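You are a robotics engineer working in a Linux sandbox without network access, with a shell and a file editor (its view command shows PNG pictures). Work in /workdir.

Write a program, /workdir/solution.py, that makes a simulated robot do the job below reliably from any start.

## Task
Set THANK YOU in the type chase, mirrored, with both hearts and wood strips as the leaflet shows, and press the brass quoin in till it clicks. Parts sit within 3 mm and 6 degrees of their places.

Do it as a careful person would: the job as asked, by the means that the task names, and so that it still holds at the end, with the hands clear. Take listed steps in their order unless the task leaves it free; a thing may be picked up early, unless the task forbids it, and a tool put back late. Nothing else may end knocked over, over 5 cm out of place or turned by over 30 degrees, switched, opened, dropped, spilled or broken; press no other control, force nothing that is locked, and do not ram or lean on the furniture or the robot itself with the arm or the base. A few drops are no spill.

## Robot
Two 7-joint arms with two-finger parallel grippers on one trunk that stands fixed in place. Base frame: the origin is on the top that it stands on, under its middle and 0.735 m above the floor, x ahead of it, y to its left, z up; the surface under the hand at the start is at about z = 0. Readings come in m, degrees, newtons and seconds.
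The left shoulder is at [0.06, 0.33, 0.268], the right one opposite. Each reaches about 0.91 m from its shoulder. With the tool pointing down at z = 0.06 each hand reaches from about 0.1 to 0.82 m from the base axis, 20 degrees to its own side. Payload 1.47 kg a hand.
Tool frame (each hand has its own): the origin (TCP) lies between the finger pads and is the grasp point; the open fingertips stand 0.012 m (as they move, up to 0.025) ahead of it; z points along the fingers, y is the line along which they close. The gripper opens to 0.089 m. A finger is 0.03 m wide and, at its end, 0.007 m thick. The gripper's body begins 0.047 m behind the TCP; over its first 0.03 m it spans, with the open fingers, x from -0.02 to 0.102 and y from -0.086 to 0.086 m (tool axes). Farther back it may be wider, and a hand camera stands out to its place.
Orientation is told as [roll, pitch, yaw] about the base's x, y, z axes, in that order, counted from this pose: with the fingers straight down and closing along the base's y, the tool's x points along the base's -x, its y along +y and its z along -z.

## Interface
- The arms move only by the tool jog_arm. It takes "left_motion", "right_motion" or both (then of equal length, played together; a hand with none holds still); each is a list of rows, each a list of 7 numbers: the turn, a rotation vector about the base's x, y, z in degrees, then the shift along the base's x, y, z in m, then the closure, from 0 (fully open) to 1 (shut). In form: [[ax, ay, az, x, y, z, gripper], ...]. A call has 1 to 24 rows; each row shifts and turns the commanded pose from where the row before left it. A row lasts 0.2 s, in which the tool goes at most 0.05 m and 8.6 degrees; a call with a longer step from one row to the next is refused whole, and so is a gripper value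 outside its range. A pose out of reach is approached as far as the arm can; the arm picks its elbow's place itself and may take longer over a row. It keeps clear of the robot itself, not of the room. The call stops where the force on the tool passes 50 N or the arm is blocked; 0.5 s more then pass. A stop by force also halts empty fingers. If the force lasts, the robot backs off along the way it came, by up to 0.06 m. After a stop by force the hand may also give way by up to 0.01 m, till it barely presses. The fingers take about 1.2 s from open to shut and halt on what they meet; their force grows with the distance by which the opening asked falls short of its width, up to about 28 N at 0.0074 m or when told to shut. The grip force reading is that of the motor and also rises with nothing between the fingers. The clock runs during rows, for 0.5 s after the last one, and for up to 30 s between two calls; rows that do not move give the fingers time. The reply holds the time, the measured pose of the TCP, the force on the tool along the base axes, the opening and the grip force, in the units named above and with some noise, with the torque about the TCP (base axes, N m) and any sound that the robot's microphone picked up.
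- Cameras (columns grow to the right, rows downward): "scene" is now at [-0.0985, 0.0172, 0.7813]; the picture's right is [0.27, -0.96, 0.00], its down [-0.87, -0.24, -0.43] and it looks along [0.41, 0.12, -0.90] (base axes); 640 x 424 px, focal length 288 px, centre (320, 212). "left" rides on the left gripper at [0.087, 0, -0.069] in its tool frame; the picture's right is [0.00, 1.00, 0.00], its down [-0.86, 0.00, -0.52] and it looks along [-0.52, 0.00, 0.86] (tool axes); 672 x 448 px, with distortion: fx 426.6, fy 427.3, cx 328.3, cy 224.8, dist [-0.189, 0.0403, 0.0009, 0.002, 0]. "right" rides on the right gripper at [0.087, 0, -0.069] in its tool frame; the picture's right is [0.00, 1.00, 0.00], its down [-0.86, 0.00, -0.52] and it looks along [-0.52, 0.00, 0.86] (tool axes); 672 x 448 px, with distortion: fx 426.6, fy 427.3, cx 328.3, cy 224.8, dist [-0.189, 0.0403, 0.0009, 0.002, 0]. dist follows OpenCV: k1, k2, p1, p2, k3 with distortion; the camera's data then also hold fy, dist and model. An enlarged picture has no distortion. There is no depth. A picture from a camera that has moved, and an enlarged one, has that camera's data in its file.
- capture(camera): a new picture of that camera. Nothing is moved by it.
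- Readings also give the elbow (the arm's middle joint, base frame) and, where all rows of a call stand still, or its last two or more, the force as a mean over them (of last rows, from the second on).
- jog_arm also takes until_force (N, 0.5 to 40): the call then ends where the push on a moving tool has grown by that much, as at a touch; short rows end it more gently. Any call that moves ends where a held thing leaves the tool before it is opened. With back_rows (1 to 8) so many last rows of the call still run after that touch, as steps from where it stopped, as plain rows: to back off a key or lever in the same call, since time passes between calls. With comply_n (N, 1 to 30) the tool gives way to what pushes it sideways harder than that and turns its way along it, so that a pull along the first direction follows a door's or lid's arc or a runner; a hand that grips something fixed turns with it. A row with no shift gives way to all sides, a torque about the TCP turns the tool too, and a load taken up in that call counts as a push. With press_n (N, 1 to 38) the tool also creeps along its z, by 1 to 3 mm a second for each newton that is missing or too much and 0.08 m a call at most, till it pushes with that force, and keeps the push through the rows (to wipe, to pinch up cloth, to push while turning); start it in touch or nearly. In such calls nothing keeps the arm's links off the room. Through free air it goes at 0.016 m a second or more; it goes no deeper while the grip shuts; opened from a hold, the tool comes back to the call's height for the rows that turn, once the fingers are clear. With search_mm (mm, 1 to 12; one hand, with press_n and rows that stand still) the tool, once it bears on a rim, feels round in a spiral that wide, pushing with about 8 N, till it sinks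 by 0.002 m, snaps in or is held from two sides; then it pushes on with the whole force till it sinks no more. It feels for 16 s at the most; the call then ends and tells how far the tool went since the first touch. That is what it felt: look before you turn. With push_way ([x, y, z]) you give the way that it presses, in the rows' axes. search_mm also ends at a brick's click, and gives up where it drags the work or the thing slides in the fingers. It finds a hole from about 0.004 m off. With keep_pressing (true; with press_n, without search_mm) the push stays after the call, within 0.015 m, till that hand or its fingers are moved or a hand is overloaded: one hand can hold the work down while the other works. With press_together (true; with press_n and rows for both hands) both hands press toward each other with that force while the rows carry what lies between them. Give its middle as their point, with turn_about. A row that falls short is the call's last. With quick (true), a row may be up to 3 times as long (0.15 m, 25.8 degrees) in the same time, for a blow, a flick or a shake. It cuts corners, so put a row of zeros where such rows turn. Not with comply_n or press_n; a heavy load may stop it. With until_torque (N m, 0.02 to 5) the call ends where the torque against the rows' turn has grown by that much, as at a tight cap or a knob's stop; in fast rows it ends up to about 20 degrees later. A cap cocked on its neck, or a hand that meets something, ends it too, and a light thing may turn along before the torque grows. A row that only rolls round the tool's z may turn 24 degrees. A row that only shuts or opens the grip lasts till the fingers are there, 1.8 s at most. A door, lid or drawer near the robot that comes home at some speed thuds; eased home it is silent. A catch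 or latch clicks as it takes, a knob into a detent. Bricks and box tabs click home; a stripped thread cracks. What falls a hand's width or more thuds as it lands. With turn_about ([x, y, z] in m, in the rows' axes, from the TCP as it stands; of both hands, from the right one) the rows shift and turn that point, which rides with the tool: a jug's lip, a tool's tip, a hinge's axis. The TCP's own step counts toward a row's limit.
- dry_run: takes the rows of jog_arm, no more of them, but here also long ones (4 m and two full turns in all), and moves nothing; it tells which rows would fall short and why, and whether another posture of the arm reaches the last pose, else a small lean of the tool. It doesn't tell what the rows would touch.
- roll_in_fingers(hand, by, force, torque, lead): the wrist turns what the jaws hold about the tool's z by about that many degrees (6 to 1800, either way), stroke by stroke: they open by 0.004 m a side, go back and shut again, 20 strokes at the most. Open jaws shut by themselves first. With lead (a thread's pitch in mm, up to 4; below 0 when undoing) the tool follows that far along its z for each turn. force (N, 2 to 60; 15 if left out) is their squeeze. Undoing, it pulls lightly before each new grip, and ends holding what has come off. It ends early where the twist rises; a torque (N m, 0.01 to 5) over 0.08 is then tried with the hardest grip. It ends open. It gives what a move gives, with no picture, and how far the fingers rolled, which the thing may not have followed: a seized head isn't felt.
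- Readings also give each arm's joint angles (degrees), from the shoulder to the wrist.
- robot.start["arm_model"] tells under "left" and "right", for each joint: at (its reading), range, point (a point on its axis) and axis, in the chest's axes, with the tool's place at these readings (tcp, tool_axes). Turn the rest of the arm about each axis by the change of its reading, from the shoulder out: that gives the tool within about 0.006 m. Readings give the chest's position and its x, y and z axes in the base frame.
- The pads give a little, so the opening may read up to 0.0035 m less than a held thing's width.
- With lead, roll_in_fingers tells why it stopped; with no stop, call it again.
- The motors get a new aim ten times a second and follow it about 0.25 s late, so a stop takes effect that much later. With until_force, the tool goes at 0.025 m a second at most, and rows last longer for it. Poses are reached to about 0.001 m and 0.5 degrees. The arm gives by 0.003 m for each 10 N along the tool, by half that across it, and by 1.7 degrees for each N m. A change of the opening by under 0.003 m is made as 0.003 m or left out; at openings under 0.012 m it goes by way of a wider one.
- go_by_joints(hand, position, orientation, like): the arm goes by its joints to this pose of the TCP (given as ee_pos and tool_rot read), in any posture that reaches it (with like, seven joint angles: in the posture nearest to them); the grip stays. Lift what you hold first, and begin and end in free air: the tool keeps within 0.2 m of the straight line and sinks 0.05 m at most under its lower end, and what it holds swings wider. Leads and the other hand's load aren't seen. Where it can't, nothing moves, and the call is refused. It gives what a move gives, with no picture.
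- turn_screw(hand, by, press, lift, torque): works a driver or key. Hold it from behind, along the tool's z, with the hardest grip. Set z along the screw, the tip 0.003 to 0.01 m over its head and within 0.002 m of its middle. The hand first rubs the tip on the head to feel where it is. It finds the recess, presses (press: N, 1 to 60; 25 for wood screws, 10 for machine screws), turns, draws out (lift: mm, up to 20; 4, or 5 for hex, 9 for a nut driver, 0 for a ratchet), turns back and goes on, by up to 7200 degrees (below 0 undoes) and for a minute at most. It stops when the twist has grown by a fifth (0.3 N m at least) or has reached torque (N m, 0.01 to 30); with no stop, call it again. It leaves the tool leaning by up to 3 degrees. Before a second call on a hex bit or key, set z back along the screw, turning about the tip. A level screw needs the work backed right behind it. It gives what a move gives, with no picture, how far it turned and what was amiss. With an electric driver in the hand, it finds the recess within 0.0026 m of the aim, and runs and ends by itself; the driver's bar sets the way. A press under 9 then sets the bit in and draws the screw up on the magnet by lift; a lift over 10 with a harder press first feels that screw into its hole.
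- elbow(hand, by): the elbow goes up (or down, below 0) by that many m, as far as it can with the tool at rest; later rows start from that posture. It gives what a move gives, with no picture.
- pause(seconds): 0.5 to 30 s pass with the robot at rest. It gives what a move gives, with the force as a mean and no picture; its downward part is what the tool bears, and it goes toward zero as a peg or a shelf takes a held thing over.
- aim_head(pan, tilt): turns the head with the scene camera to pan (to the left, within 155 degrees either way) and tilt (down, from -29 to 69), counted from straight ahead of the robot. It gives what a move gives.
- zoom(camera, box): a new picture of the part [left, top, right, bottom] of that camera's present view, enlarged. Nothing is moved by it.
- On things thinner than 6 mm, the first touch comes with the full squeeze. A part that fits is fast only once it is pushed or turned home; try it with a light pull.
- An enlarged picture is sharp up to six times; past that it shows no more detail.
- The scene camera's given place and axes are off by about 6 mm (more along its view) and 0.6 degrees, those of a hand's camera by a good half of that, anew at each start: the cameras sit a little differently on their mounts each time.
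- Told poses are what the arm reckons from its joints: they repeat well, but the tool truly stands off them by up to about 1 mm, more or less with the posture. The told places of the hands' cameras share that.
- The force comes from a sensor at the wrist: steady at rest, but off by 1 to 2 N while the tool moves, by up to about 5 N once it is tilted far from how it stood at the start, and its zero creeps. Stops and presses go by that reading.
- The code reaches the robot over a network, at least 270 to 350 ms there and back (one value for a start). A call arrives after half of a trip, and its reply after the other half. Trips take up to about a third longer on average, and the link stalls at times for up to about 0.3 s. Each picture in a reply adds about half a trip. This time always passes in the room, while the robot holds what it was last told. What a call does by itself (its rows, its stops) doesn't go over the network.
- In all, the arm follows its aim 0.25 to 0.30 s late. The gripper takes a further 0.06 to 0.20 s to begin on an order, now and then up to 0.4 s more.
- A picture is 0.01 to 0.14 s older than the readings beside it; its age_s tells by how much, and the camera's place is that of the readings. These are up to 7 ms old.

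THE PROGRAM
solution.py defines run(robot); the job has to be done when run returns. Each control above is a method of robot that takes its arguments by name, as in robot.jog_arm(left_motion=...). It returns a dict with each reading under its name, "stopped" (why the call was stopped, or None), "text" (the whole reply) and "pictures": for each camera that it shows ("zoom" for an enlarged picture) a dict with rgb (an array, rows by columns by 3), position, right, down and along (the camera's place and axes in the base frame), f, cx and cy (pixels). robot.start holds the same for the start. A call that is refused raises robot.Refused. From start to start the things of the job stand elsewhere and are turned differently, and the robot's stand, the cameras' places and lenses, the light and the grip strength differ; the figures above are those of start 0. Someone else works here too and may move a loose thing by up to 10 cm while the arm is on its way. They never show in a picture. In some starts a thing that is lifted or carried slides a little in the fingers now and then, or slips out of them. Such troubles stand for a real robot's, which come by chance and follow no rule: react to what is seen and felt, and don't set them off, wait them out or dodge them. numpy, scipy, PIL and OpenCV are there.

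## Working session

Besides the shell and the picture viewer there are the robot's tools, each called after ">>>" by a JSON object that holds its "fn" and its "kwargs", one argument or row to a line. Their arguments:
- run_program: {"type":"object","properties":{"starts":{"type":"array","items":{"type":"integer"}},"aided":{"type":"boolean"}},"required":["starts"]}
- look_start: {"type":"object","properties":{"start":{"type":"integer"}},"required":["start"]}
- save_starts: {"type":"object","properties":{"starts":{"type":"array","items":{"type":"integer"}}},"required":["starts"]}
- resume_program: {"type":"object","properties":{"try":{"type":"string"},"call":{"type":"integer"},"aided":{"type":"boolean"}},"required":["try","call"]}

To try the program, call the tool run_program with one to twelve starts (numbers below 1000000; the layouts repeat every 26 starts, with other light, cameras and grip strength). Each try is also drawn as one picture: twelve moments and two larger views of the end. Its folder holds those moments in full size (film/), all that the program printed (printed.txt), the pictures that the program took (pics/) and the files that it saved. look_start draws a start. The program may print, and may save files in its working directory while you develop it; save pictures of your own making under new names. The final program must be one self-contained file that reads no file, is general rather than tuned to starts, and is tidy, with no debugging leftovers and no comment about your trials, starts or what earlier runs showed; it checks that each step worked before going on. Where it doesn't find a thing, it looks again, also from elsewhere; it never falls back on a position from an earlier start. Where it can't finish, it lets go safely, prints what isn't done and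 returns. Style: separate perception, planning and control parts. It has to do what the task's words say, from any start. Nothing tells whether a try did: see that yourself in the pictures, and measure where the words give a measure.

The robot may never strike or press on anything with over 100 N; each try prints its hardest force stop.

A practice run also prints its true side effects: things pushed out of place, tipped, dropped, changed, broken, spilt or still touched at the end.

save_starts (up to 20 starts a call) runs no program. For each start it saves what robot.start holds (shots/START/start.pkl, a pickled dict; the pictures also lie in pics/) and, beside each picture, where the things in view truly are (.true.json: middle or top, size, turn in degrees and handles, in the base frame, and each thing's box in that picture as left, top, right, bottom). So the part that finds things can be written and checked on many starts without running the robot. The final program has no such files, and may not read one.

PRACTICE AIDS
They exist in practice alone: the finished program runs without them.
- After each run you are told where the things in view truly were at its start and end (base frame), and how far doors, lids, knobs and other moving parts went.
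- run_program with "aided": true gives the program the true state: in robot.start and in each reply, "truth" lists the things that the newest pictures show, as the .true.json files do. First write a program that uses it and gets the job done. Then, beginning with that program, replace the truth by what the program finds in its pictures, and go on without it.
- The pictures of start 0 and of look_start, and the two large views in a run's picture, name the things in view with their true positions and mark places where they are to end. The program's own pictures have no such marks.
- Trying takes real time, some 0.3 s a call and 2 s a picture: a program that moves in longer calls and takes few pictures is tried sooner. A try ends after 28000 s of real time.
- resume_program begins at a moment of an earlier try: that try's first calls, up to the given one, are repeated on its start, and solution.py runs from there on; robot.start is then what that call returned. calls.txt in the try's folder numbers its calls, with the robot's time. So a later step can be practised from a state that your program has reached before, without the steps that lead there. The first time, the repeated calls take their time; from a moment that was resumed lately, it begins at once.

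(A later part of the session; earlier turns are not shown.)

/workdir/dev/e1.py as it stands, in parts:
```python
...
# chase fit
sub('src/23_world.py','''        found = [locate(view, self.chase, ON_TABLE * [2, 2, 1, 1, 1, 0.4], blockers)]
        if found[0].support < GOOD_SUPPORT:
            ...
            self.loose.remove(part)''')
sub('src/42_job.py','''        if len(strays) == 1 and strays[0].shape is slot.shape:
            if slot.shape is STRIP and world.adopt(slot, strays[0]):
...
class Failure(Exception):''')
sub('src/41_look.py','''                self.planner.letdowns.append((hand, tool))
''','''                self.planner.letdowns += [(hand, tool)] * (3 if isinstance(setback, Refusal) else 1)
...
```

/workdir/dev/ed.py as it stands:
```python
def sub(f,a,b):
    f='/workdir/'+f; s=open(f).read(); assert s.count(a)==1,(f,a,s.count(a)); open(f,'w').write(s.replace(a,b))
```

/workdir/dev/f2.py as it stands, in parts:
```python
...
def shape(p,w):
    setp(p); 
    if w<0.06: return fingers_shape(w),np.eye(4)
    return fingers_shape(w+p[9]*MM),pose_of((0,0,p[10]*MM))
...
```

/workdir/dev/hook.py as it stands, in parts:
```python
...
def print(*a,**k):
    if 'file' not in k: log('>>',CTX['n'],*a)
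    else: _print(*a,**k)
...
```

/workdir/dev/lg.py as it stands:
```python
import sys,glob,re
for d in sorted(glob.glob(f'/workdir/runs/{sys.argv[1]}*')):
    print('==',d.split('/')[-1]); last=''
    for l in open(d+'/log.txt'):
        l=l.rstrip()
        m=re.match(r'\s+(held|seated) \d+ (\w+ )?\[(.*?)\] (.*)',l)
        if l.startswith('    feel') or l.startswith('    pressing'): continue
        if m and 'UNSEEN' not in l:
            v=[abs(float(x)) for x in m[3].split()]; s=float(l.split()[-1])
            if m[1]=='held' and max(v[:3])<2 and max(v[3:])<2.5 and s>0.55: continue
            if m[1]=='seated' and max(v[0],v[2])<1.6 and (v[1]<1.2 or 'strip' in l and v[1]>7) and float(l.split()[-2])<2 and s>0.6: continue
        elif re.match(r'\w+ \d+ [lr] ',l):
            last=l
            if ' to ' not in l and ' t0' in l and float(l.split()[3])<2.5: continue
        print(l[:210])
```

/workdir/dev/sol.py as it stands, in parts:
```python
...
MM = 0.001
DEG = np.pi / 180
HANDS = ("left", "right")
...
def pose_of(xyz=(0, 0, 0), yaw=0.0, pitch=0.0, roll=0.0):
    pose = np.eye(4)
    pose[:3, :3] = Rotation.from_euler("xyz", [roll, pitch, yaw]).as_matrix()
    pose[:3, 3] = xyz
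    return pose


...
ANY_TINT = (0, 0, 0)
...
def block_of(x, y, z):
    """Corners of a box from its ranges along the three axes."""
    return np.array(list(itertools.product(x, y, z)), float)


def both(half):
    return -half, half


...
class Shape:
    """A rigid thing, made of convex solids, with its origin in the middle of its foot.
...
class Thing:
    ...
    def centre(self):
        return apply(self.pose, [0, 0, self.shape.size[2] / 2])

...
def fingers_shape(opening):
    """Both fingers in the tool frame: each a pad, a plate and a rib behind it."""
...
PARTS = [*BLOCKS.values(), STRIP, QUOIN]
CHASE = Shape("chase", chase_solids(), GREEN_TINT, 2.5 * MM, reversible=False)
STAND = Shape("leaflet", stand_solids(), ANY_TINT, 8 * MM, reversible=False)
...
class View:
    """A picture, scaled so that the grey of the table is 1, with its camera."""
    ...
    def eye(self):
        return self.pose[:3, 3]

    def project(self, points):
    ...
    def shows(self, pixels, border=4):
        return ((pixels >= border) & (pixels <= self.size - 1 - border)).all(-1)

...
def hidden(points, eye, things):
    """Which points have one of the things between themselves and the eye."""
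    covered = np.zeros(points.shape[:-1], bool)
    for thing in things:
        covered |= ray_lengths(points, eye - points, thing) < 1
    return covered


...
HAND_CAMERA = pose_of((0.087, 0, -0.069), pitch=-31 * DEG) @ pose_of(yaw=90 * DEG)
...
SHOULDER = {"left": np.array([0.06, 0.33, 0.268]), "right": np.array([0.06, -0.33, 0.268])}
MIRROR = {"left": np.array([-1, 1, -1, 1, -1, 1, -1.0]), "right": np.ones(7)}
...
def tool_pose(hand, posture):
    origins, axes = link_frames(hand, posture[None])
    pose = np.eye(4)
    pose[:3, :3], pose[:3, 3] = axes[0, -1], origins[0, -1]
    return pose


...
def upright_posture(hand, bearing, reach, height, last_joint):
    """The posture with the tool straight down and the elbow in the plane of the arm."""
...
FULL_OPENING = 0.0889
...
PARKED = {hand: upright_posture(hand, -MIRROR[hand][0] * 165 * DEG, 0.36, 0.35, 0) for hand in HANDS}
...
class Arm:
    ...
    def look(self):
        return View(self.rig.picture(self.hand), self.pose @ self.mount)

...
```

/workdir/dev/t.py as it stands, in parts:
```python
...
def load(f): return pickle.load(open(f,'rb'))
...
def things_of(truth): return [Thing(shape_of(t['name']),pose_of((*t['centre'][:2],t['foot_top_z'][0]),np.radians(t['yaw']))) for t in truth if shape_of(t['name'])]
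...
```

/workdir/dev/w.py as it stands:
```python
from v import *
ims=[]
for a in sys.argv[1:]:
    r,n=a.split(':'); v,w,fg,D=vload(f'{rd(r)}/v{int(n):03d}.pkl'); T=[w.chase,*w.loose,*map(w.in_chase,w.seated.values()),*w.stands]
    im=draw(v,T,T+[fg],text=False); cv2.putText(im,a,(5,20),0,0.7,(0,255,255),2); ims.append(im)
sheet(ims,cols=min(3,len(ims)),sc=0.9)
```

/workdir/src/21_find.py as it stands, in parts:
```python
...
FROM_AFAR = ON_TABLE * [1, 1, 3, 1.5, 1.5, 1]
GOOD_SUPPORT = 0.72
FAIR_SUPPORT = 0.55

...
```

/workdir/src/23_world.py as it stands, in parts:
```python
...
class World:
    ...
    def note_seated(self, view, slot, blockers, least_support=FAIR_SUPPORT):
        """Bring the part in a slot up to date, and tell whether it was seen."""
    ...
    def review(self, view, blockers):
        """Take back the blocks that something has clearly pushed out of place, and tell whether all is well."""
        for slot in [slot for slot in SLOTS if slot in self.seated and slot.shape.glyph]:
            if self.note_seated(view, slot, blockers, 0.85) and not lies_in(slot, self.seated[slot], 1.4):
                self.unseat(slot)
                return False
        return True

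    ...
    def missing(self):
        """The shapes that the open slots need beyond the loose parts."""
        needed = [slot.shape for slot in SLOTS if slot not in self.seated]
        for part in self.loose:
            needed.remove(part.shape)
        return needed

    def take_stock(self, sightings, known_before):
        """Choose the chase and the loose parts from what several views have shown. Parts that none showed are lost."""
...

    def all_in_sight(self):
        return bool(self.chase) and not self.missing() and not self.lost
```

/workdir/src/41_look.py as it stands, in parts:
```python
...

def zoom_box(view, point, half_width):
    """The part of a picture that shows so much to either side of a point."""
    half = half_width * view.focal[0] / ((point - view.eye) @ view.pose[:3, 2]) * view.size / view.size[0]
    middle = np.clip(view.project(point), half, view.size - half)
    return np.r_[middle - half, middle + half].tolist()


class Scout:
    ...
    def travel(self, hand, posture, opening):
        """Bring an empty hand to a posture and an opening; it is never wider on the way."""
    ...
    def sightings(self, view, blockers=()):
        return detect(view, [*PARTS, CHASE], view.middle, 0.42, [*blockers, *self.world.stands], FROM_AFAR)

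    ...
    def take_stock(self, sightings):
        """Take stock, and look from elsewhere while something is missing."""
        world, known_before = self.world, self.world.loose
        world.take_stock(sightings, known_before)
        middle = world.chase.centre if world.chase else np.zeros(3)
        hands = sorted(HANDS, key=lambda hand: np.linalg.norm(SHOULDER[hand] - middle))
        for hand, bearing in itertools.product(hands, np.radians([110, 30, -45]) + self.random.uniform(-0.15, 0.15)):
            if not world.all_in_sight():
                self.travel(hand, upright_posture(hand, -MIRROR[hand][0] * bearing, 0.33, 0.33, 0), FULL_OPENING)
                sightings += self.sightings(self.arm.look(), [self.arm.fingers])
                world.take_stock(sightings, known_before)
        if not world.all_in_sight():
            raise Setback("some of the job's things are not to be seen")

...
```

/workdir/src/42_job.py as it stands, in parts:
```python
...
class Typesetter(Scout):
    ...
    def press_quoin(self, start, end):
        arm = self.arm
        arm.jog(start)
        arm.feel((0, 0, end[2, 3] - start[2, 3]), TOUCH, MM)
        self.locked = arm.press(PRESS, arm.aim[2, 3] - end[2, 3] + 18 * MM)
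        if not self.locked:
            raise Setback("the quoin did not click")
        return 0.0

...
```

```bash
cd /workdir && python3 dev/lg.py 029 | grep -v '! posture\|stops so far\|^stock\|heard: snap' | grep -v '^[a-zA-Z]* [0-9]* [lr] [0-9.]* from .* t0 to .* t0' | cut -c1-230; grep -h 'feel near' runs/029*/log.txt | sort | uniq | awk '{print $3,$4,$5,$6,$7,$8}' | sort -t'(' -k2 -n | head -20
```

```text
== 029_start0
  seated 215 strip [0.6 0.1 0.3] 1.4 0.57
  held 284 [2.3 0.1 -2.3 -0.0 -12.9 0.0] 0.60
  held 318 [-0.6 -0.0 -2.2 -0.0 2.0 0.0] 0.89
  held 388 [1.0 -0.1 -2.1 -0.0 -0.9 -0.1] 0.95
   ! 413 go_by_joints stopped (right hand): the held thing left the tool; the commanded pose is now the measured one
>> 414 Setback: a part has left the right hand.
  FALLEN 418 quoin ('[245.0 162.6 29.1]', 90, 2, np.float64(0.78)) [([0.24, 0.159, 0.024], 88.0, 76)]
quoin 418 r 0.5 from [245, 163, 29] t2
quoin 421 r 1.0 from [247, 164, 29] t4
quoin 424 r 3.9 from [244, 162, 26] t8 to [265, -41] t0 lean 7
  held 432 [-0.7 2.3 -2.0 -23.1 0.0 -0.0] 0.51
>> 432 Setback: the quoin has shifted in the fingers.
>> 437 Setback: something is in the way of the quoin.
  held 440 [1.2 -4.9 -2.3 -1.1 0.4 0.1] 0.69
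  FALLEN 447 quoin ('[213.5 34.7 8.9]', 179, 8, np.float64(0.82)) [([0.215, 0.032, 0.013], -1.0, 63)]
quoin 447 r 0.7 from [214, 35, 9] t8
>> 454 Setback: the fingers did not get hold of the quoin.
  FALLEN 458 quoin ('[215.5 35.1 14.4]', 178, 89, np.float64(1.0)) [([0.215, 0.034, 0.013], -2.0, 90)]
quoin 458 r 4.9 from [216, 35, 14] t89 to [215, -40] t10 lean 29
  held 469 [0.1 -0.3 -0.7 -3.2 -0.0 -0.1] 0.97
  seated 493 quoin [0.0 -0.4 2.1] 1.1 1.00
   press 507 [0.4 -55.8 57.8] [-0.7, 0.3, 0.1] True
>> 509 The type is set and the quoin has clicked.
cpu 108 calls 518
FINAL . . . . . . . . . . . . .
== 029_start13
  seated 403 strip [2.1 -10.1 -0.8] 0.4 1.00
  seated 426 quoin [0.3 -0.5 1.8] 0.5 1.00
   press 436 [1.0 -57.2 57.8] [-0.1, -0.1, 0.1] True
>> 438 The type is set and the quoin has clicked.
cpu 95 calls 444
FINAL . . . . . . . . . . . . .
== 029_start21
   ! 112 jog_arm stopped in row 4 (right hand): the held thing left the tool; the commanded pose is now the measured one
>> 113 Setback: a part has left the right hand.
  held 127 [-0.2 -0.0 -2.0 0.0 2.1 0.0] 0.80
  held 156 [-0.8 0.1 -4.6 0.0 3.4 -0.0] 0.74
   ! 197 go_by_joints stopped (left hand): the held thing left the tool; the commanded pose is now the measured one
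>> 198 Setback: a part has left the left hand.
  held 257 [0.2 0.0 -3.2 0.0 2.4 -0.0] 0.82
  held 334 [-0.4 0.0 -2.0 0.0 1.3 0.0] 0.76
  seated 432 quoin [-0.3 -0.6 1.8] 1.1 1.00
   press 447 [-0.6 -56.7 58.1] [0.3, -0.1, 0.4] True
  seated 449 quoin [-1.7 -0.3 -0.5] 0.6 1.00
>> 449 The type is set and the quoin has clicked.
cpu 79 calls 455
FINAL . . . . . . . . . . . . .
== 029_start24
>> 77 Setback: some of the job's things are not to be seen.
  held 128 [0.1 -1.1 -2.8 -0.5 -0.0 -0.0] 0.85
N 170 r 3.7 from [225, -435, 10] t0
   ! 416 jog_arm stopped in row 4 (right hand): the held thing left the tool; the commanded pose is now the measured one
>> 417 Setback: a part has left the right hand.
  held 432 [-0.4 -0.1 -2.5 0.0 0.8 -0.0] 0.91
>> 442 Setback: the left arm finds no way.
>> 456 Setback: the fingers did not get hold of the heart.
  FALLEN 460 heart ('[421.3 -55.3 10.2]', -59, 1, np.float64(0.93)) [([0.421, -0.055, 0.012], -59.0, 0)]
>> 518 Setback: the strip is not where it was.
strip 565 l 2.6 from [237, -71, 6] t0
   REFUSED left [-67.9 38.1 -0.4 88.0 0.3 54.2 -5.9] [-77.5 43.8 0.0 78.4 0.0 57.8 -103.0] (104, 6, [239, -272, 129]) (16, 6, [159, -322, 192]) own 16
>> 623 Setback: go_by_joints was refused: it found no way there; nothing moved.
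quoin 629 r 7.8 from [362, -170, 8] t0
  held 655 [-0.2 0.2 -2.3 -0.1 0.0 -0.0] 1.00
  seated 660 quoin [0.1 -0.4 2.2] 0.4 0.97
   REFUSED left [-48.2 18.1 -0.9 81.1 0.3 80.7 -96.8] [-77.5 43.0 0.0 77.9 0.0 59.1 -13.0] (241, 5, [368, -53, 552]) (14, 6, [148, -327, 139]) own 14
>> 675 Setback: go_by_joints was refused: it found no way there; nothing moved.
   REFUSED left [-50.4 33.2 -18.8 79.4 15.0 71.8 27.3] [-54.1 48.5 -34.8 76.8 28.6 63.4 152.0] (129, 5, [331, -230, 432]) (14, 6, [148, -327, 139]) own 14
>> 676 Setback: go_by_joints was refused: it found no way there; nothing moved.
   press 701 [0.1 -56.2 58.5] [0.1, -0.4, 0.4] True
>> 703 The type is set and the quoin has clicked.
cpu 140 calls 711
FINAL . . . . . . . . . . . . .
== 029_start4
  held 142 [-0.0 0.1 0.5 -0.2 0.1 0.2] 0.54
  seated 264 strip [0.0 0.0 0.0] UNSEEN
  seated 439 strip [0.1 2.6 0.6] 0.1 0.96
   press 468 [-1.1 -55.8 57.8] [0.0, 0.1, -0.2] True
>> 470 The type is set and the quoin has clicked.
cpu 107 calls 478
FINAL . . . . . . . . . . . . .
== 029_start5
>> 208 Setback: the fingers did not get hold of the strip.
   REFUSED right [53.6 36.3 6.4 68.4 3.4 76.2 -15.0] [77.0 54.5 0.0 59.1 0.0 66.4 -51.6] (181, 5, [348, 158, 465]) (20, 5, [179, 273, 330]) own 20
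>> 280 Setback: go_by_joints was refused: it found no way there; nothing moved.
   REFUSED right [53.6 36.3 6.4 68.4 3.4 76.2 -15.0] [77.0 54.5 0.0 59.1 0.0 66.4 128.4] (181, 5, [348, 158, 465]) (20, 5, [179, 273, 330]) own 20
>> 280 Setback: go_by_joints was refused: it found no way there; nothing moved.
  seated 351 O [0.8 -1.3 1.0] 0.5 0.86
   press 486 [-0.2 -55.9 57.5] [-0.8, 0.1, 0.5] True
>> 488 The type is set and the quoin has clicked.
cpu 84 calls 495
FINAL . . . . . . . . . . . . .
== 029_start6
  held 205 [-0.5 -0.0 -2.5 0.0 2.6 0.0] 0.87
  seated 490 quoin [-0.4 -0.6 2.1] 0.4 1.00
   press 501 [-0.9 -56.3 58.3] [0.2, -0.5, 0.2] True
>> 503 The type is set and the quoin has clicked.
cpu 84 calls 510
FINAL . . . . . . . . . . . . .
== 029_start8
>> 101 Setback: the fingers did not get hold of the A.
  held 159 [-0.9 0.0 -4.9 0.0 3.7 0.0] 0.85
   ! 177 go_by_joints stopped (left hand): the held thing left the tool; the commanded pose is now the measured one
>> 178 Setback: a part has left the left hand.
  held 191 [-1.4 -0.0 -0.7 0.0 3.7 0.0] 0.57
>> 255 Setback: the strip does not go down.
  seated 305 strip [-2.5 0.1 -0.1] 1.2 0.60
   REFUSED left [-66.1 14.0 -2.6 126.3 0.9 39.3 20.3] [-91.6 24.0 -4.0 113.4 17.5 43.2 79.5] (129, 6, [234, -209, 163]) (12, 6, [24, -257, 119]) own 10
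>> 441 Setback: go_by_joints was refused: it found no way there; nothing moved.
   REFUSED left [-83.3 22.1 -17.3 112.1 3.8 45.8 32.4] [-96.7 28.2 -0.0 103.6 0.0 48.2 113.0] (41, 6, [2, -225, 276]) (9, 6, [33, -256, 197]) own 9
>> 443 Setback: go_by_joints was refused: it found no way there; nothing moved.
   ! 560 go_by_joints stopped (left hand): the held thing left the tool; the commanded pose is now the measured one
>> 561 Setback: a part has left the left hand.
   press 592 [-0.9 -55.2 57.6] [0.8, 0.6, -1.0] True
>> 594 The type is set and the quoin has clicked.
cpu 153 calls 602
FINAL . . . . . . . . . . . . .
left (5, 6, [130, -305, 208])
left (10, 6, [108, -247, 67])
left (11, 6, [164, -345, 67])
right (12, 6, [95, 241, 67])
left (13, 6, [98, -241, 67])
right (15, 6, [69, -39, 129])
right (16, 6, [52, 45, 132])
left (18, 6, [133, -279, 127])
right (18, 6, [146, 279, 194])
right (19, 6, [49, 49, 134])
left (21, 6, [172, -307, 72])
right (22, 6, [109, -4, 95])
left (23, 6, [158, -322, 126])
right (24, 6, [59, 233, 196])
```

```bash
cd /workdir && for s in 13 21 24 0; do grep 'pressing' runs/029_start$s/log.txt | cut -c14-80; echo; done
```

```text
[-0.1, -0.6, 2.9] [0.8 -56.2 50.7] None
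[-1.0, -0.4, 7.7] [1.0 -56.1 50.6] None
[-2.5, 1.2, 13.2] [1.2 -56.2 50.1] None
[-3.4, 2.1, 16.3] [1.3 -56.2 50.0] None
[-5.0, 3.9, 20.0] [1.0 -56.5 49.2] snap
[-0.1, -0.1, 0.1] [1.0 -57.2 57.8] None

[0.0, 0.7, 5.0] [-0.6 -57.0 50.5] None
[-0.9, 1.0, 7.4] [-0.9 -57.0 50.5] None
[-3.8, -0.2, 12.6] [-0.9 -57.0 50.4] None
[-4.8, 0.2, 15.1] [-0.9 -57.0 50.4] None
[-6.8, 1.2, 20.6] [-0.9 -57.0 50.4] None
[-6.0, 1.9, 22.3] [-0.9 -57.0 50.3] None
[-6.3, 2.9, 26.7] [-1.0 -56.9 50.1] None
[-5.3, 3.5, 28.3] [-1.0 -56.8 50.0] None
[-6.3, 3.8, 31.1] [-0.5 -56.5 49.3] snap
[0.3, -0.1, 0.4] [-0.6 -56.7 58.1] None

[0.0, -0.7, 3.8] [0.2 -55.9 50.5] None
[-0.9, -0.9, 10.4] [0.1 -55.6 50.3] None
[-0.2, -1.2, 13.2] [-0.2 -55.7 50.3] None
[-1.1, -1.7, 19.8] [-0.2 -55.7 50.4] None
[-4.4, -1.9, 25.3] [-0.2 -56.1 49.3] snap
[0.1, -0.4, 0.4] [0.1 -56.2 58.5] None

[-0.9, 0.0, 4.0] [-0.7 -56.0 50.6] None
[-1.5, -2.6, 6.6] [-0.9 -55.9 50.5] None
[-2.0, -2.9, 9.5] [-0.9 -55.9 50.5] None
[-2.2, -3.9, 11.5] [-0.9 -55.9 50.4] None
[-2.6, -3.7, 14.1] [-0.9 -55.9 50.4] None
[-2.0, -4.8, 15.8] [-0.8 -56.0 50.4] None
[-2.0, -4.1, 18.4] [-0.7 -56.0 50.3] None
[-2.3, -5.0, 20.0] [-0.8 -56.0 50.3] None
[-3.3, -7.4, 23.2] [-0.4 -56.4 49.2] snap
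[-0.7, 0.3, 0.1] [0.4 -55.8 57.8] None
```

```bash
cd /workdir && grep -B8 -A14 'strip does not go down' runs/029_start8/log.txt | cut -c1-150; echo; sed -n 1,12p runs/029_start24/log.txt | cut -c1-250; grep -B6 -A8 'finds no way' runs/029_start24/log.txt | cut -c1-150;  grep -B3 -A6 'not where it was' runs/029_start24/log.txt | cut -c1-150; grep -B4 -A6 'did not get hold' runs/029_start5/log.txt runs/029_start8/log.txt | cut -c1-150
```

```text
strip 201 r 3.0 from [360, -55, 6] t0 to [327, 72] t0 lean 0
    feel 219 [-0.0 -0.0 -26.0] - [-123.9 120.8 29.0] [0.5, 0.9, -0.1]
  held 224 [0.0 -0.2 -0.7 0.0 -0.0 0.1] 0.62
    feel 226 [0.0 0.0 -38.0] T [-198.4 72.8 29.1] [0.7, 1.1, 0.0]
strip 228 l 0.8 from [327, 73, 6] t0
    feel 248 [-0.0 -0.0 -26.0] - [-229.2 90.8 31.3] [0.8, 0.2, -0.2]
  held 253 [0.7 0.0 -1.7 -0.0 0.5 0.0] 0.63
    feel 255 [0.0 0.0 -31.0] T [-1.9 1.4 48.8] [0.3, 0.6, 0.4]
>> 255 Setback: the strip does not go down.
  held 258 [0.6 -0.1 -0.1 0.0 -0.3 0.1] 0.62
    feel 260 [0.0 0.0 -38.0] T [-145.6 89.2 31.2] [0.6, 0.4, 0.0]
strip 265 r 0.7 from [327, -3, 6] t0
strip 283 r 0.5 from [306, -3, 6] t0
    feel 287 [-0.0 -0.0 -26.0] - [-146.8 68.1 31.7] [0.8, 0.7, 0.1]
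  held 291 [-1.3 -0.1 -1.0 0.0 0.1 0.1] 0.88
    feel 293 [0.0 0.0 -31.0] T [1.1 2.1 39.8] [0.4, 0.7, 0.7]
  seated 296 strip [0.3 -18.6 -0.7] 0.1 1.00
    feel 301 [0.0 0.0 -22.0] - [-0.5 -34.6 39.0] [1.0, 0.8, 0.2]
  seated 305 strip [-2.5 0.1 -0.1] 1.2 0.60
heart 305 l 3.2 from [107, -59, 10] t0 to [327, 47] t0 lean 15
    feel 323 [-0.0 -0.0 -26.0] - [-88.9 -130.0 33.9] [0.5, 0.4, -0.4]
  held 327 [-0.0 -0.6 0.1 -0.2 0.0 0.0] 0.74
    feel 329 [0.0 0.0 -38.0] T [-189.8 87.6 34.2] [0.4, 0.2, 0.2]

stock 48 missing ['heart', 'O', 'heart', 'strip'] stands ['[699.8 -92.6 180.0]', '[530.3 -419.2 -90.2]'] H:0.90 corr [0.4 2.7 1.1 0.2 -0.1 -0.3] err .........wood f:618.
stock 52 missing ['strip'] stands ['[699.8 -92.6 180.0]', '[530.3 -419.2 -90.2]'] H:0.90 corr [0.4 2.7 1.1 0.2 -0.1 -0.3] err ............wood f:618.
stock 56 missing ['strip'] stands ['[699.8 -92.6 180.0]', '[530.3 -419.2 -90.2]']  corr [0.4 2.7 1.1 0.2 -0.1 -0.3] err ............wood f:618.
stock 60 missing ['strip'] stands ['[699.8 -92.6 180.0]', '[530.3 -419.2 -90.2]']  corr [0.4 2.7 1.1 0.2 -0.1 -0.3] err ............wood f:618.
stock 69 missing ['strip'] stands ['[699.8 -92.6 180.0]', '[530.3 -419.2 -90.2]']  corr [0.4 2.7 1.1 0.2 -0.1 -0.3] err ............wood f:618.
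stock 73 missing ['strip'] stands ['[699.8 -92.6 180.0]', '[530.3 -419.2 -90.2]']  corr [0.4 2.7 1.1 0.2 -0.1 -0.3] err ............wood f:618.
stock 77 missing ['strip'] stands ['[699.8 -92.6 180.0]', '[530.3 -419.2 -90.2]']  corr [0.4 2.7 1.1 0.2 -0.1 -0.3] err ............wood f:618.
>> 77 Setback: some of the job's things are not to be seen.
stock 89 missing ['strip'] stands ['[699.8 -92.6 180.0]', '[530.3 -419.2 -90.2]'] Y:0.87 corr [0.4 2.7 1.1 0.2 -0.1 -0.3] err ............wood f:618.
stock 93 missing ['strip'] stands ['[699.8 -92.6 180.0]', '[530.3 -419.2 -90.2]'] Y:0.87 corr [0.4 2.7 1.1 0.2 -0.1 -0.3] err ............wood f:618.
stock 97 missing [] stands ['[699.8 -92.6 180.0]', '[530.3 -419.2 -90.2]'] strip:0.76 corr [0.4 2.7 1.1 0.2 -0.1 -0.3] err ............wood f:454.
T 97 r 0.5 from [360, -87, 10] t0
>> 417 Setback: a part has left the right hand.
heart 421 r 2.0 from [293, -478, 10] t0 to [337, -71] t0 lean 0
    feel 426 [-0.0 -0.0 -26.0] - [198.7 -49.0 33.4] [-0.5, 0.2, 0.6]
  held 432 [-0.4 -0.1 -2.5 0.0 0.8 -0.0] 0.91
    feel 434 [0.0 0.0 -38.0] T [-149.5 167.2 36.3] [-0.2, -0.4, 0.8]
heart 436 l 0.6 from [337, -71, 10] t0
>> 442 Setback: the left arm finds no way.
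heart 442 r 2.0 from [337, -71, 10] t0 to [237, -71] t0 lean 0
    feel 454 [-0.0 -0.0 -26.0] - [-150.3 166.5 35.3] [0.0, 0.1, 0.5]
>> 456 Setback: the fingers did not get hold of the heart.
  FALLEN 460 heart ('[421.3 -55.3 10.2]', -59, 1, np.float64(0.93)) [([0.421, -0.055, 0.012], -59.0, 0)]
heart 460 l 2.9 from [421, -55, 10] t0 to [237, -71] t0 lean 0
    feel 478 [-0.0 -0.0 -26.0] - [-127.0 249.4 34.8] [0.1, -0.2, 0.3]
  held 483 [-0.0 -0.3 -0.3 0.1 -0.0 -0.0] 0.72
    feel 485 [0.0 0.0 -38.0] T [-191.4 76.9 35.1] [0.1, 0.0, 0.7]
    feel 503 [0.0 0.0 -4.5] T [-63.9 -7.3 44.9] [-0.6, 1.0, 0.2]
  seated 506 heart [0.6 -0.4 0.4] 0.5 0.93
strip 506 r 4.9 from [-63, -448, 6] t0 to [212, -71] t0 lean 15
>> 518 Setback: the strip is not where it was.
stock 536 missing [] stands ['[699.8 -92.6 180.0]', '[530.3 -419.2 -90.2]'] strip:0.76 corr [0.4 2.7 1.1 0.2 -0.1 -0.3] err .wood f:537wood f:454.
stock 539 missing [] stands ['[699.8 -92.6 180.0]', '[530.3 -419.2 -90.2]'] strip:0.76 corr [0.4 2.7 1.1 0.2 -0.1 -0.3] err .wood f:537wood f:454.
stock 543 missing [] stands ['[699.8 -92.6 180.0]', '[530.3 -419.2 -90.2]'] strip:0.76 corr [0.4 2.7 1.1 0.2 -0.1 -0.3] err .wood f:537wood f:454.
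stock 547 missing [] stands ['[699.8 -92.6 180.0]', '[530.3 -419.2 -90.2]'] strip:0.85 corr [0.4 2.7 1.1 0.2 -0.1 -0.3] err .wood f:619..
strip 547 r 4.1 from [370, -595, 6] t0 to [237, -71] t0 lean 0
    feel 554 [-0.0 -0.0 -26.0] - [335.7 -33.3 28.8] [0.1, 0.0, 0.6]
runs/029_start5/log.txt-    feel 185 [0.0 0.0 -4.5] T [-61.9 48.4 45.2] [-0.9, 0.7, 0.0]
runs/029_start5/log.txt-  seated 188 K [-0.0 -0.1 -0.1] 0.2 0.88
runs/029_start5/log.txt-strip 188 r 0.2 from [137, 177, 6] t0
runs/029_start5/log.txt-    feel 206 [-0.0 -0.0 -26.0] - [-97.6 -163.5 31.7] [-0.1, 0.7, 0.3]
runs/029_start5/log.txt:>> 208 Setback: the fingers did not get hold of the strip.
runs/029_start5/log.txt-strip 212 r 0.0 from [35, 165, 6] t0
runs/029_start5/log.txt-    feel 217 [-0.0 -0.0 -26.0] - [-89.7 -264.0 30.9] [0.2, -0.1, 0.1]
runs/029_start5/log.txt-  held 221 [-0.6 -0.0 -0.4 -0.0 0.0 -0.1] 0.86
runs/029_start5/log.txt-    feel 223 [0.0 0.0 -31.0] T [0.2 1.5 39.5] [-0.3, -0.2, 0.8]
runs/029_start5/log.txt-  seated 226 strip [-0.2 -18.7 -0.1] 0.4 0.96
runs/029_start5/log.txt-    feel 232 [0.0 0.0 -22.0] - [-0.5 -34.8 39.2] [-0.3, 0.2, 0.2]
--
runs/029_start8/log.txt-    feel 90 [0.0 0.0 -4.5] T [29.9 48.7 44.9] [-0.2, 0.2, 0.4]
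runs/029_start8/log.txt-  seated 93 H [0.5 0.0 0.7] 0.5 0.88
runs/029_start8/log.txt-A 93 r 0.8 from [128, 149, 10] t0
runs/029_start8/log.txt-    feel 99 [-0.0 -0.0 -26.0] - [-301.9 -112.2 35.9] [0.3, 0.3, -0.4]
runs/029_start8/log.txt:>> 101 Setback: the fingers did not get hold of the A.
runs/029_start8/log.txt-A 105 r 1.0 from [86, 186, 10] t0
runs/029_start8/log.txt-    feel 111 [-0.0 -0.0 -26.0] - [-338.4 -156.4 36.4] [0.3, 0.7, -0.5]
runs/029_start8/log.txt-  held 116 [-0.0 0.0 0.3 0.0 0.3 0.0] 0.80
runs/029_start8/log.txt-    feel 118 [0.0 0.0 -26.5] - [-4.2 44.6 45.9] [0.4, 0.7, -0.6]
runs/029_start8/log.txt-    feel 119 [0.0 -7.5 -0.0] T [-0.6 44.7 45.8] [0.3, 1.4, -1.0]
runs/029_start8/log.txt-    feel 120 [7.5 0.0 0.0] T [-0.9 48.3 45.9] [-0.1, 0.7, -1.0]
```

```bash
cd /workdir/dev && python3 w.py 029_start24:52 029_start24:56 029_start24:60 029_start24:93 029_start24:97 029_start24:547
```

```text
(no output)
```

View /workdir/pics/a.png

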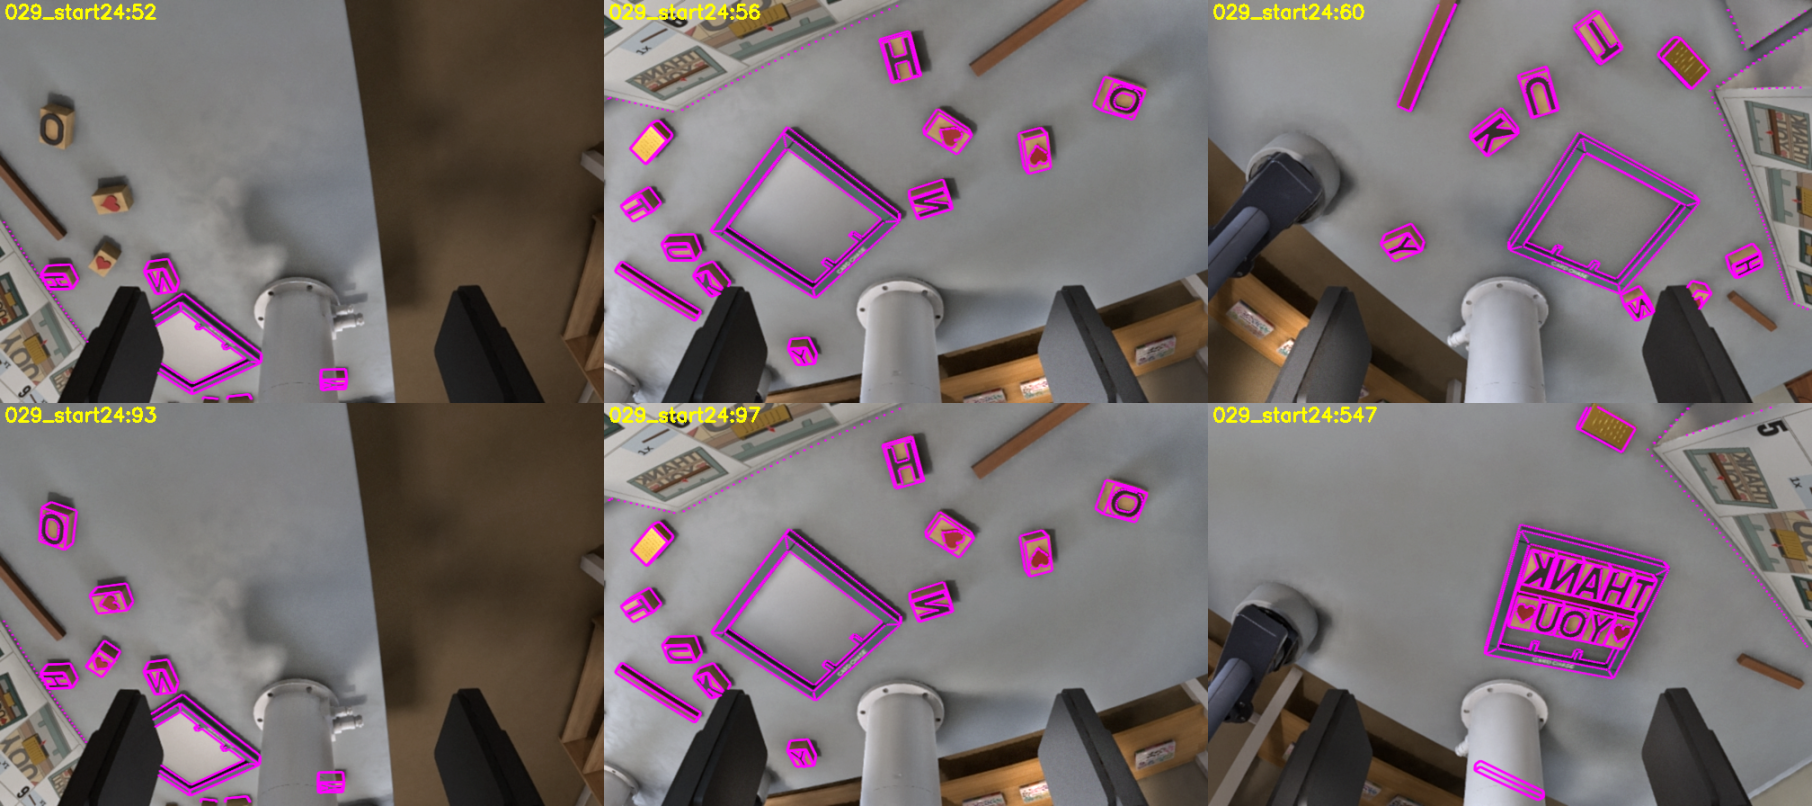

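```bash
cd /workdir/dev && cat > cov.py <<'EOF'
from t import *
st=load('/workdir/shots/0/start.pkl'); pic=st['pictures']['left']; v=View(pic,np.eye(4))
col=Shape('c',[block_of(both(.05),both(.05),(0,.33))],ANY_TINT,1)
cols=[Thing(col,pose_of((*SHOULDER[h][:2],0))) for h in HANDS]+[Thing(Shape('p',[block_of(both(.04),both(.04),(0,.13))],ANY_TINT,1),np.eye(4))]
cands=[(b,r) for b in range(-75,126,10) for r in (.3,.36,.42,.48,.54,.6)]
M=[];names=[]
for n in range(26):
    T=json.load(open(f'truth{n}.json')); T=list(T.values()) if isinstance(T,dict) else T
    TH=things_of([dict(t,foot_top_z=[0]) for t in T]); stands=[t for t in TH if t.shape is STAND]
    c=[t for t in TH if t.shape is CHASE][0]; hand=min(HANDS,key=lambda h:np.linalg.norm(SHOULDER[h]-c.centre))
    P=[t for t in TH if t.shape in PARTS]; rows=np.zeros((len(P),len(cands)),bool)
    for k,(b,r) in enumerate(cands):
        tool=tool_pose(hand,upright_posture(hand,-MIRROR[hand][0]*b*DEG*1,r,.33,0)); v.pose=tool@HAND_CAMERA
        bl=[Thing(fingers_shape(FULL_OPENING),tool),*cols,*stands]
        for i,p in enumerate(P):
            rows[i,k]=v.shows(v.project(p.corners),25).all() and not hidden(p.corners,v.eye,bl).any() and np.linalg.norm(p.centre-v.middle)<.40
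    M.append(rows); names+=[(n,p.shape.name,hand,(p.centre[:2]*1e3).round()) for p in P]
M=np.vstack(M); pickle.dump((M,names,cands),open('cov.pkl','wb'))
out=np.array([ (1 if nm[2]=='left' else -1)*nm[3][1]>330 for nm in names])
for nm,sel in(('outer',out),('all',out|True)):
  left=sel.copy(); print(nm,left.sum())
  for _ in range(5):
    g=M[left].sum(0); o=np.argsort(-g)[:4]; print([(cands[k],int(g[k])) for k in o]); left&=~M[:,o[0]]
  print([names[i] for i in np.flatnonzero(left)])
print(MIRROR['left'][0],np.degrees(PARKED['left']))
EOF
python3 cov.py
```

```text
outer 99
[((25, 0.48), 99), ((25, 0.42), 99), ((35, 0.42), 99), ((35, 0.48), 99)]
[((-75, 0.3), 0), ((-75, 0.36), 0), ((-75, 0.42), 0), ((-75, 0.48), 0)]
[((-75, 0.3), 0), ((-75, 0.36), 0), ((-75, 0.42), 0), ((-75, 0.48), 0)]
[((-75, 0.3), 0), ((-75, 0.36), 0), ((-75, 0.42), 0), ((-75, 0.48), 0)]
[((-75, 0.3), 0), ((-75, 0.36), 0), ((-75, 0.42), 0), ((-75, 0.48), 0)]
[]
all 330
[((-35, 0.42), 249), ((-25, 0.42), 248), ((-35, 0.48), 245), ((-25, 0.48), 238)]
[((-65, 0.6), 47), ((-55, 0.6), 47), ((-75, 0.6), 46), ((-45, 0.6), 42)]
[((25, 0.48), 30), ((25, 0.42), 30), ((35, 0.42), 30), ((35, 0.48), 30)]
[((-45, 0.6), 2), ((-65, 0.3), 1), ((-55, 0.3), 1), ((-75, 0.6), 1)]
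[((-65, 0.3), 1), ((-55, 0.36), 1), ((-55, 0.3), 1), ((-45, 0.3), 1)]
[(6, 'O', 'left', array([ 340., -301.]))]
-1.0 [165.   -22.78   0.   119.23   0.    83.55   0.  ]
```

```bash
cd /workdir/dev && cat > e2.py <<'EOF'
from ed import sub
sub('src/41_look.py','''        """Take stock, and look from elsewhere while something is missing."""''','''        """Take stock, and look from elsewhere while something is missing or in doubt."""''')
sub('src/41_look.py','''        for hand, bearing in itertools.product(hands, np.radians([110, 30, -45]) + self.random.uniform(-0.15, 0.15)):
            if not world.all_in_sight():
                self.travel(hand, upright_posture(hand, -MIRROR[hand][0] * bearing, 0.33, 0.33, 0), FULL_OPENING)
                sightings += self.sightings(self.arm.look(), [self.arm.fingers])
                world.take_stock(sightings, known_before)
''','''        lookouts = LOOKOUTS + self.random.uniform(-1, 1, LOOKOUTS.shape) * [8 * DEG, 0.03]
        for count, (hand, (bearing, reach)) in enumerate(itertools.product(hands, lookouts)):
            if world.all_in_sight(SURE_SUPPORT if count < 2 else 0):
                break
            self.travel(hand, upright_posture(hand, -MIRROR[hand][0] * bearing, reach, 0.33, 0), FULL_OPENING)
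            sightings += self.sightings(self.arm.look(), [self.arm.fingers])
            world.take_stock(sightings, known_before)
''')
sub('src/41_look.py','''def zoom_box(view''','''LOOKOUTS = np.array([(35 * DEG, 0.45), (-35 * DEG, 0.42), (100 * DEG, 0.36)])    # outward bearing and reach


def zoom_box(view''')
sub('src/23_world.py','''    def all_in_sight(self):
        return bool(self.chase) and not self.missing() and not self.lost
''','''    def all_in_sight(self, least_support=0.0):
        sure = all(part.support > least_support for part in self.loose)
        return bool(self.chase) and sure and not self.missing() and not self.lost
''')
sub('src/23_world.py','self.note_seated(view, slot, blockers, 0.85)','self.note_seated(view, slot, blockers, SURE_SUPPORT)')
sub('src/21_find.py','''GOOD_SUPPORT = 0.72
''','''SURE_SUPPORT = 0.85
GOOD_SUPPORT = 0.72
''')
sub('src/42_job.py','arm.aim[2, 3] - end[2, 3] + 18 * MM)','arm.aim[2, 3] - end[2, 3] + 30 * MM)')
EOF
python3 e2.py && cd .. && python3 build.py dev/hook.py
```

```text
2366 lines
```

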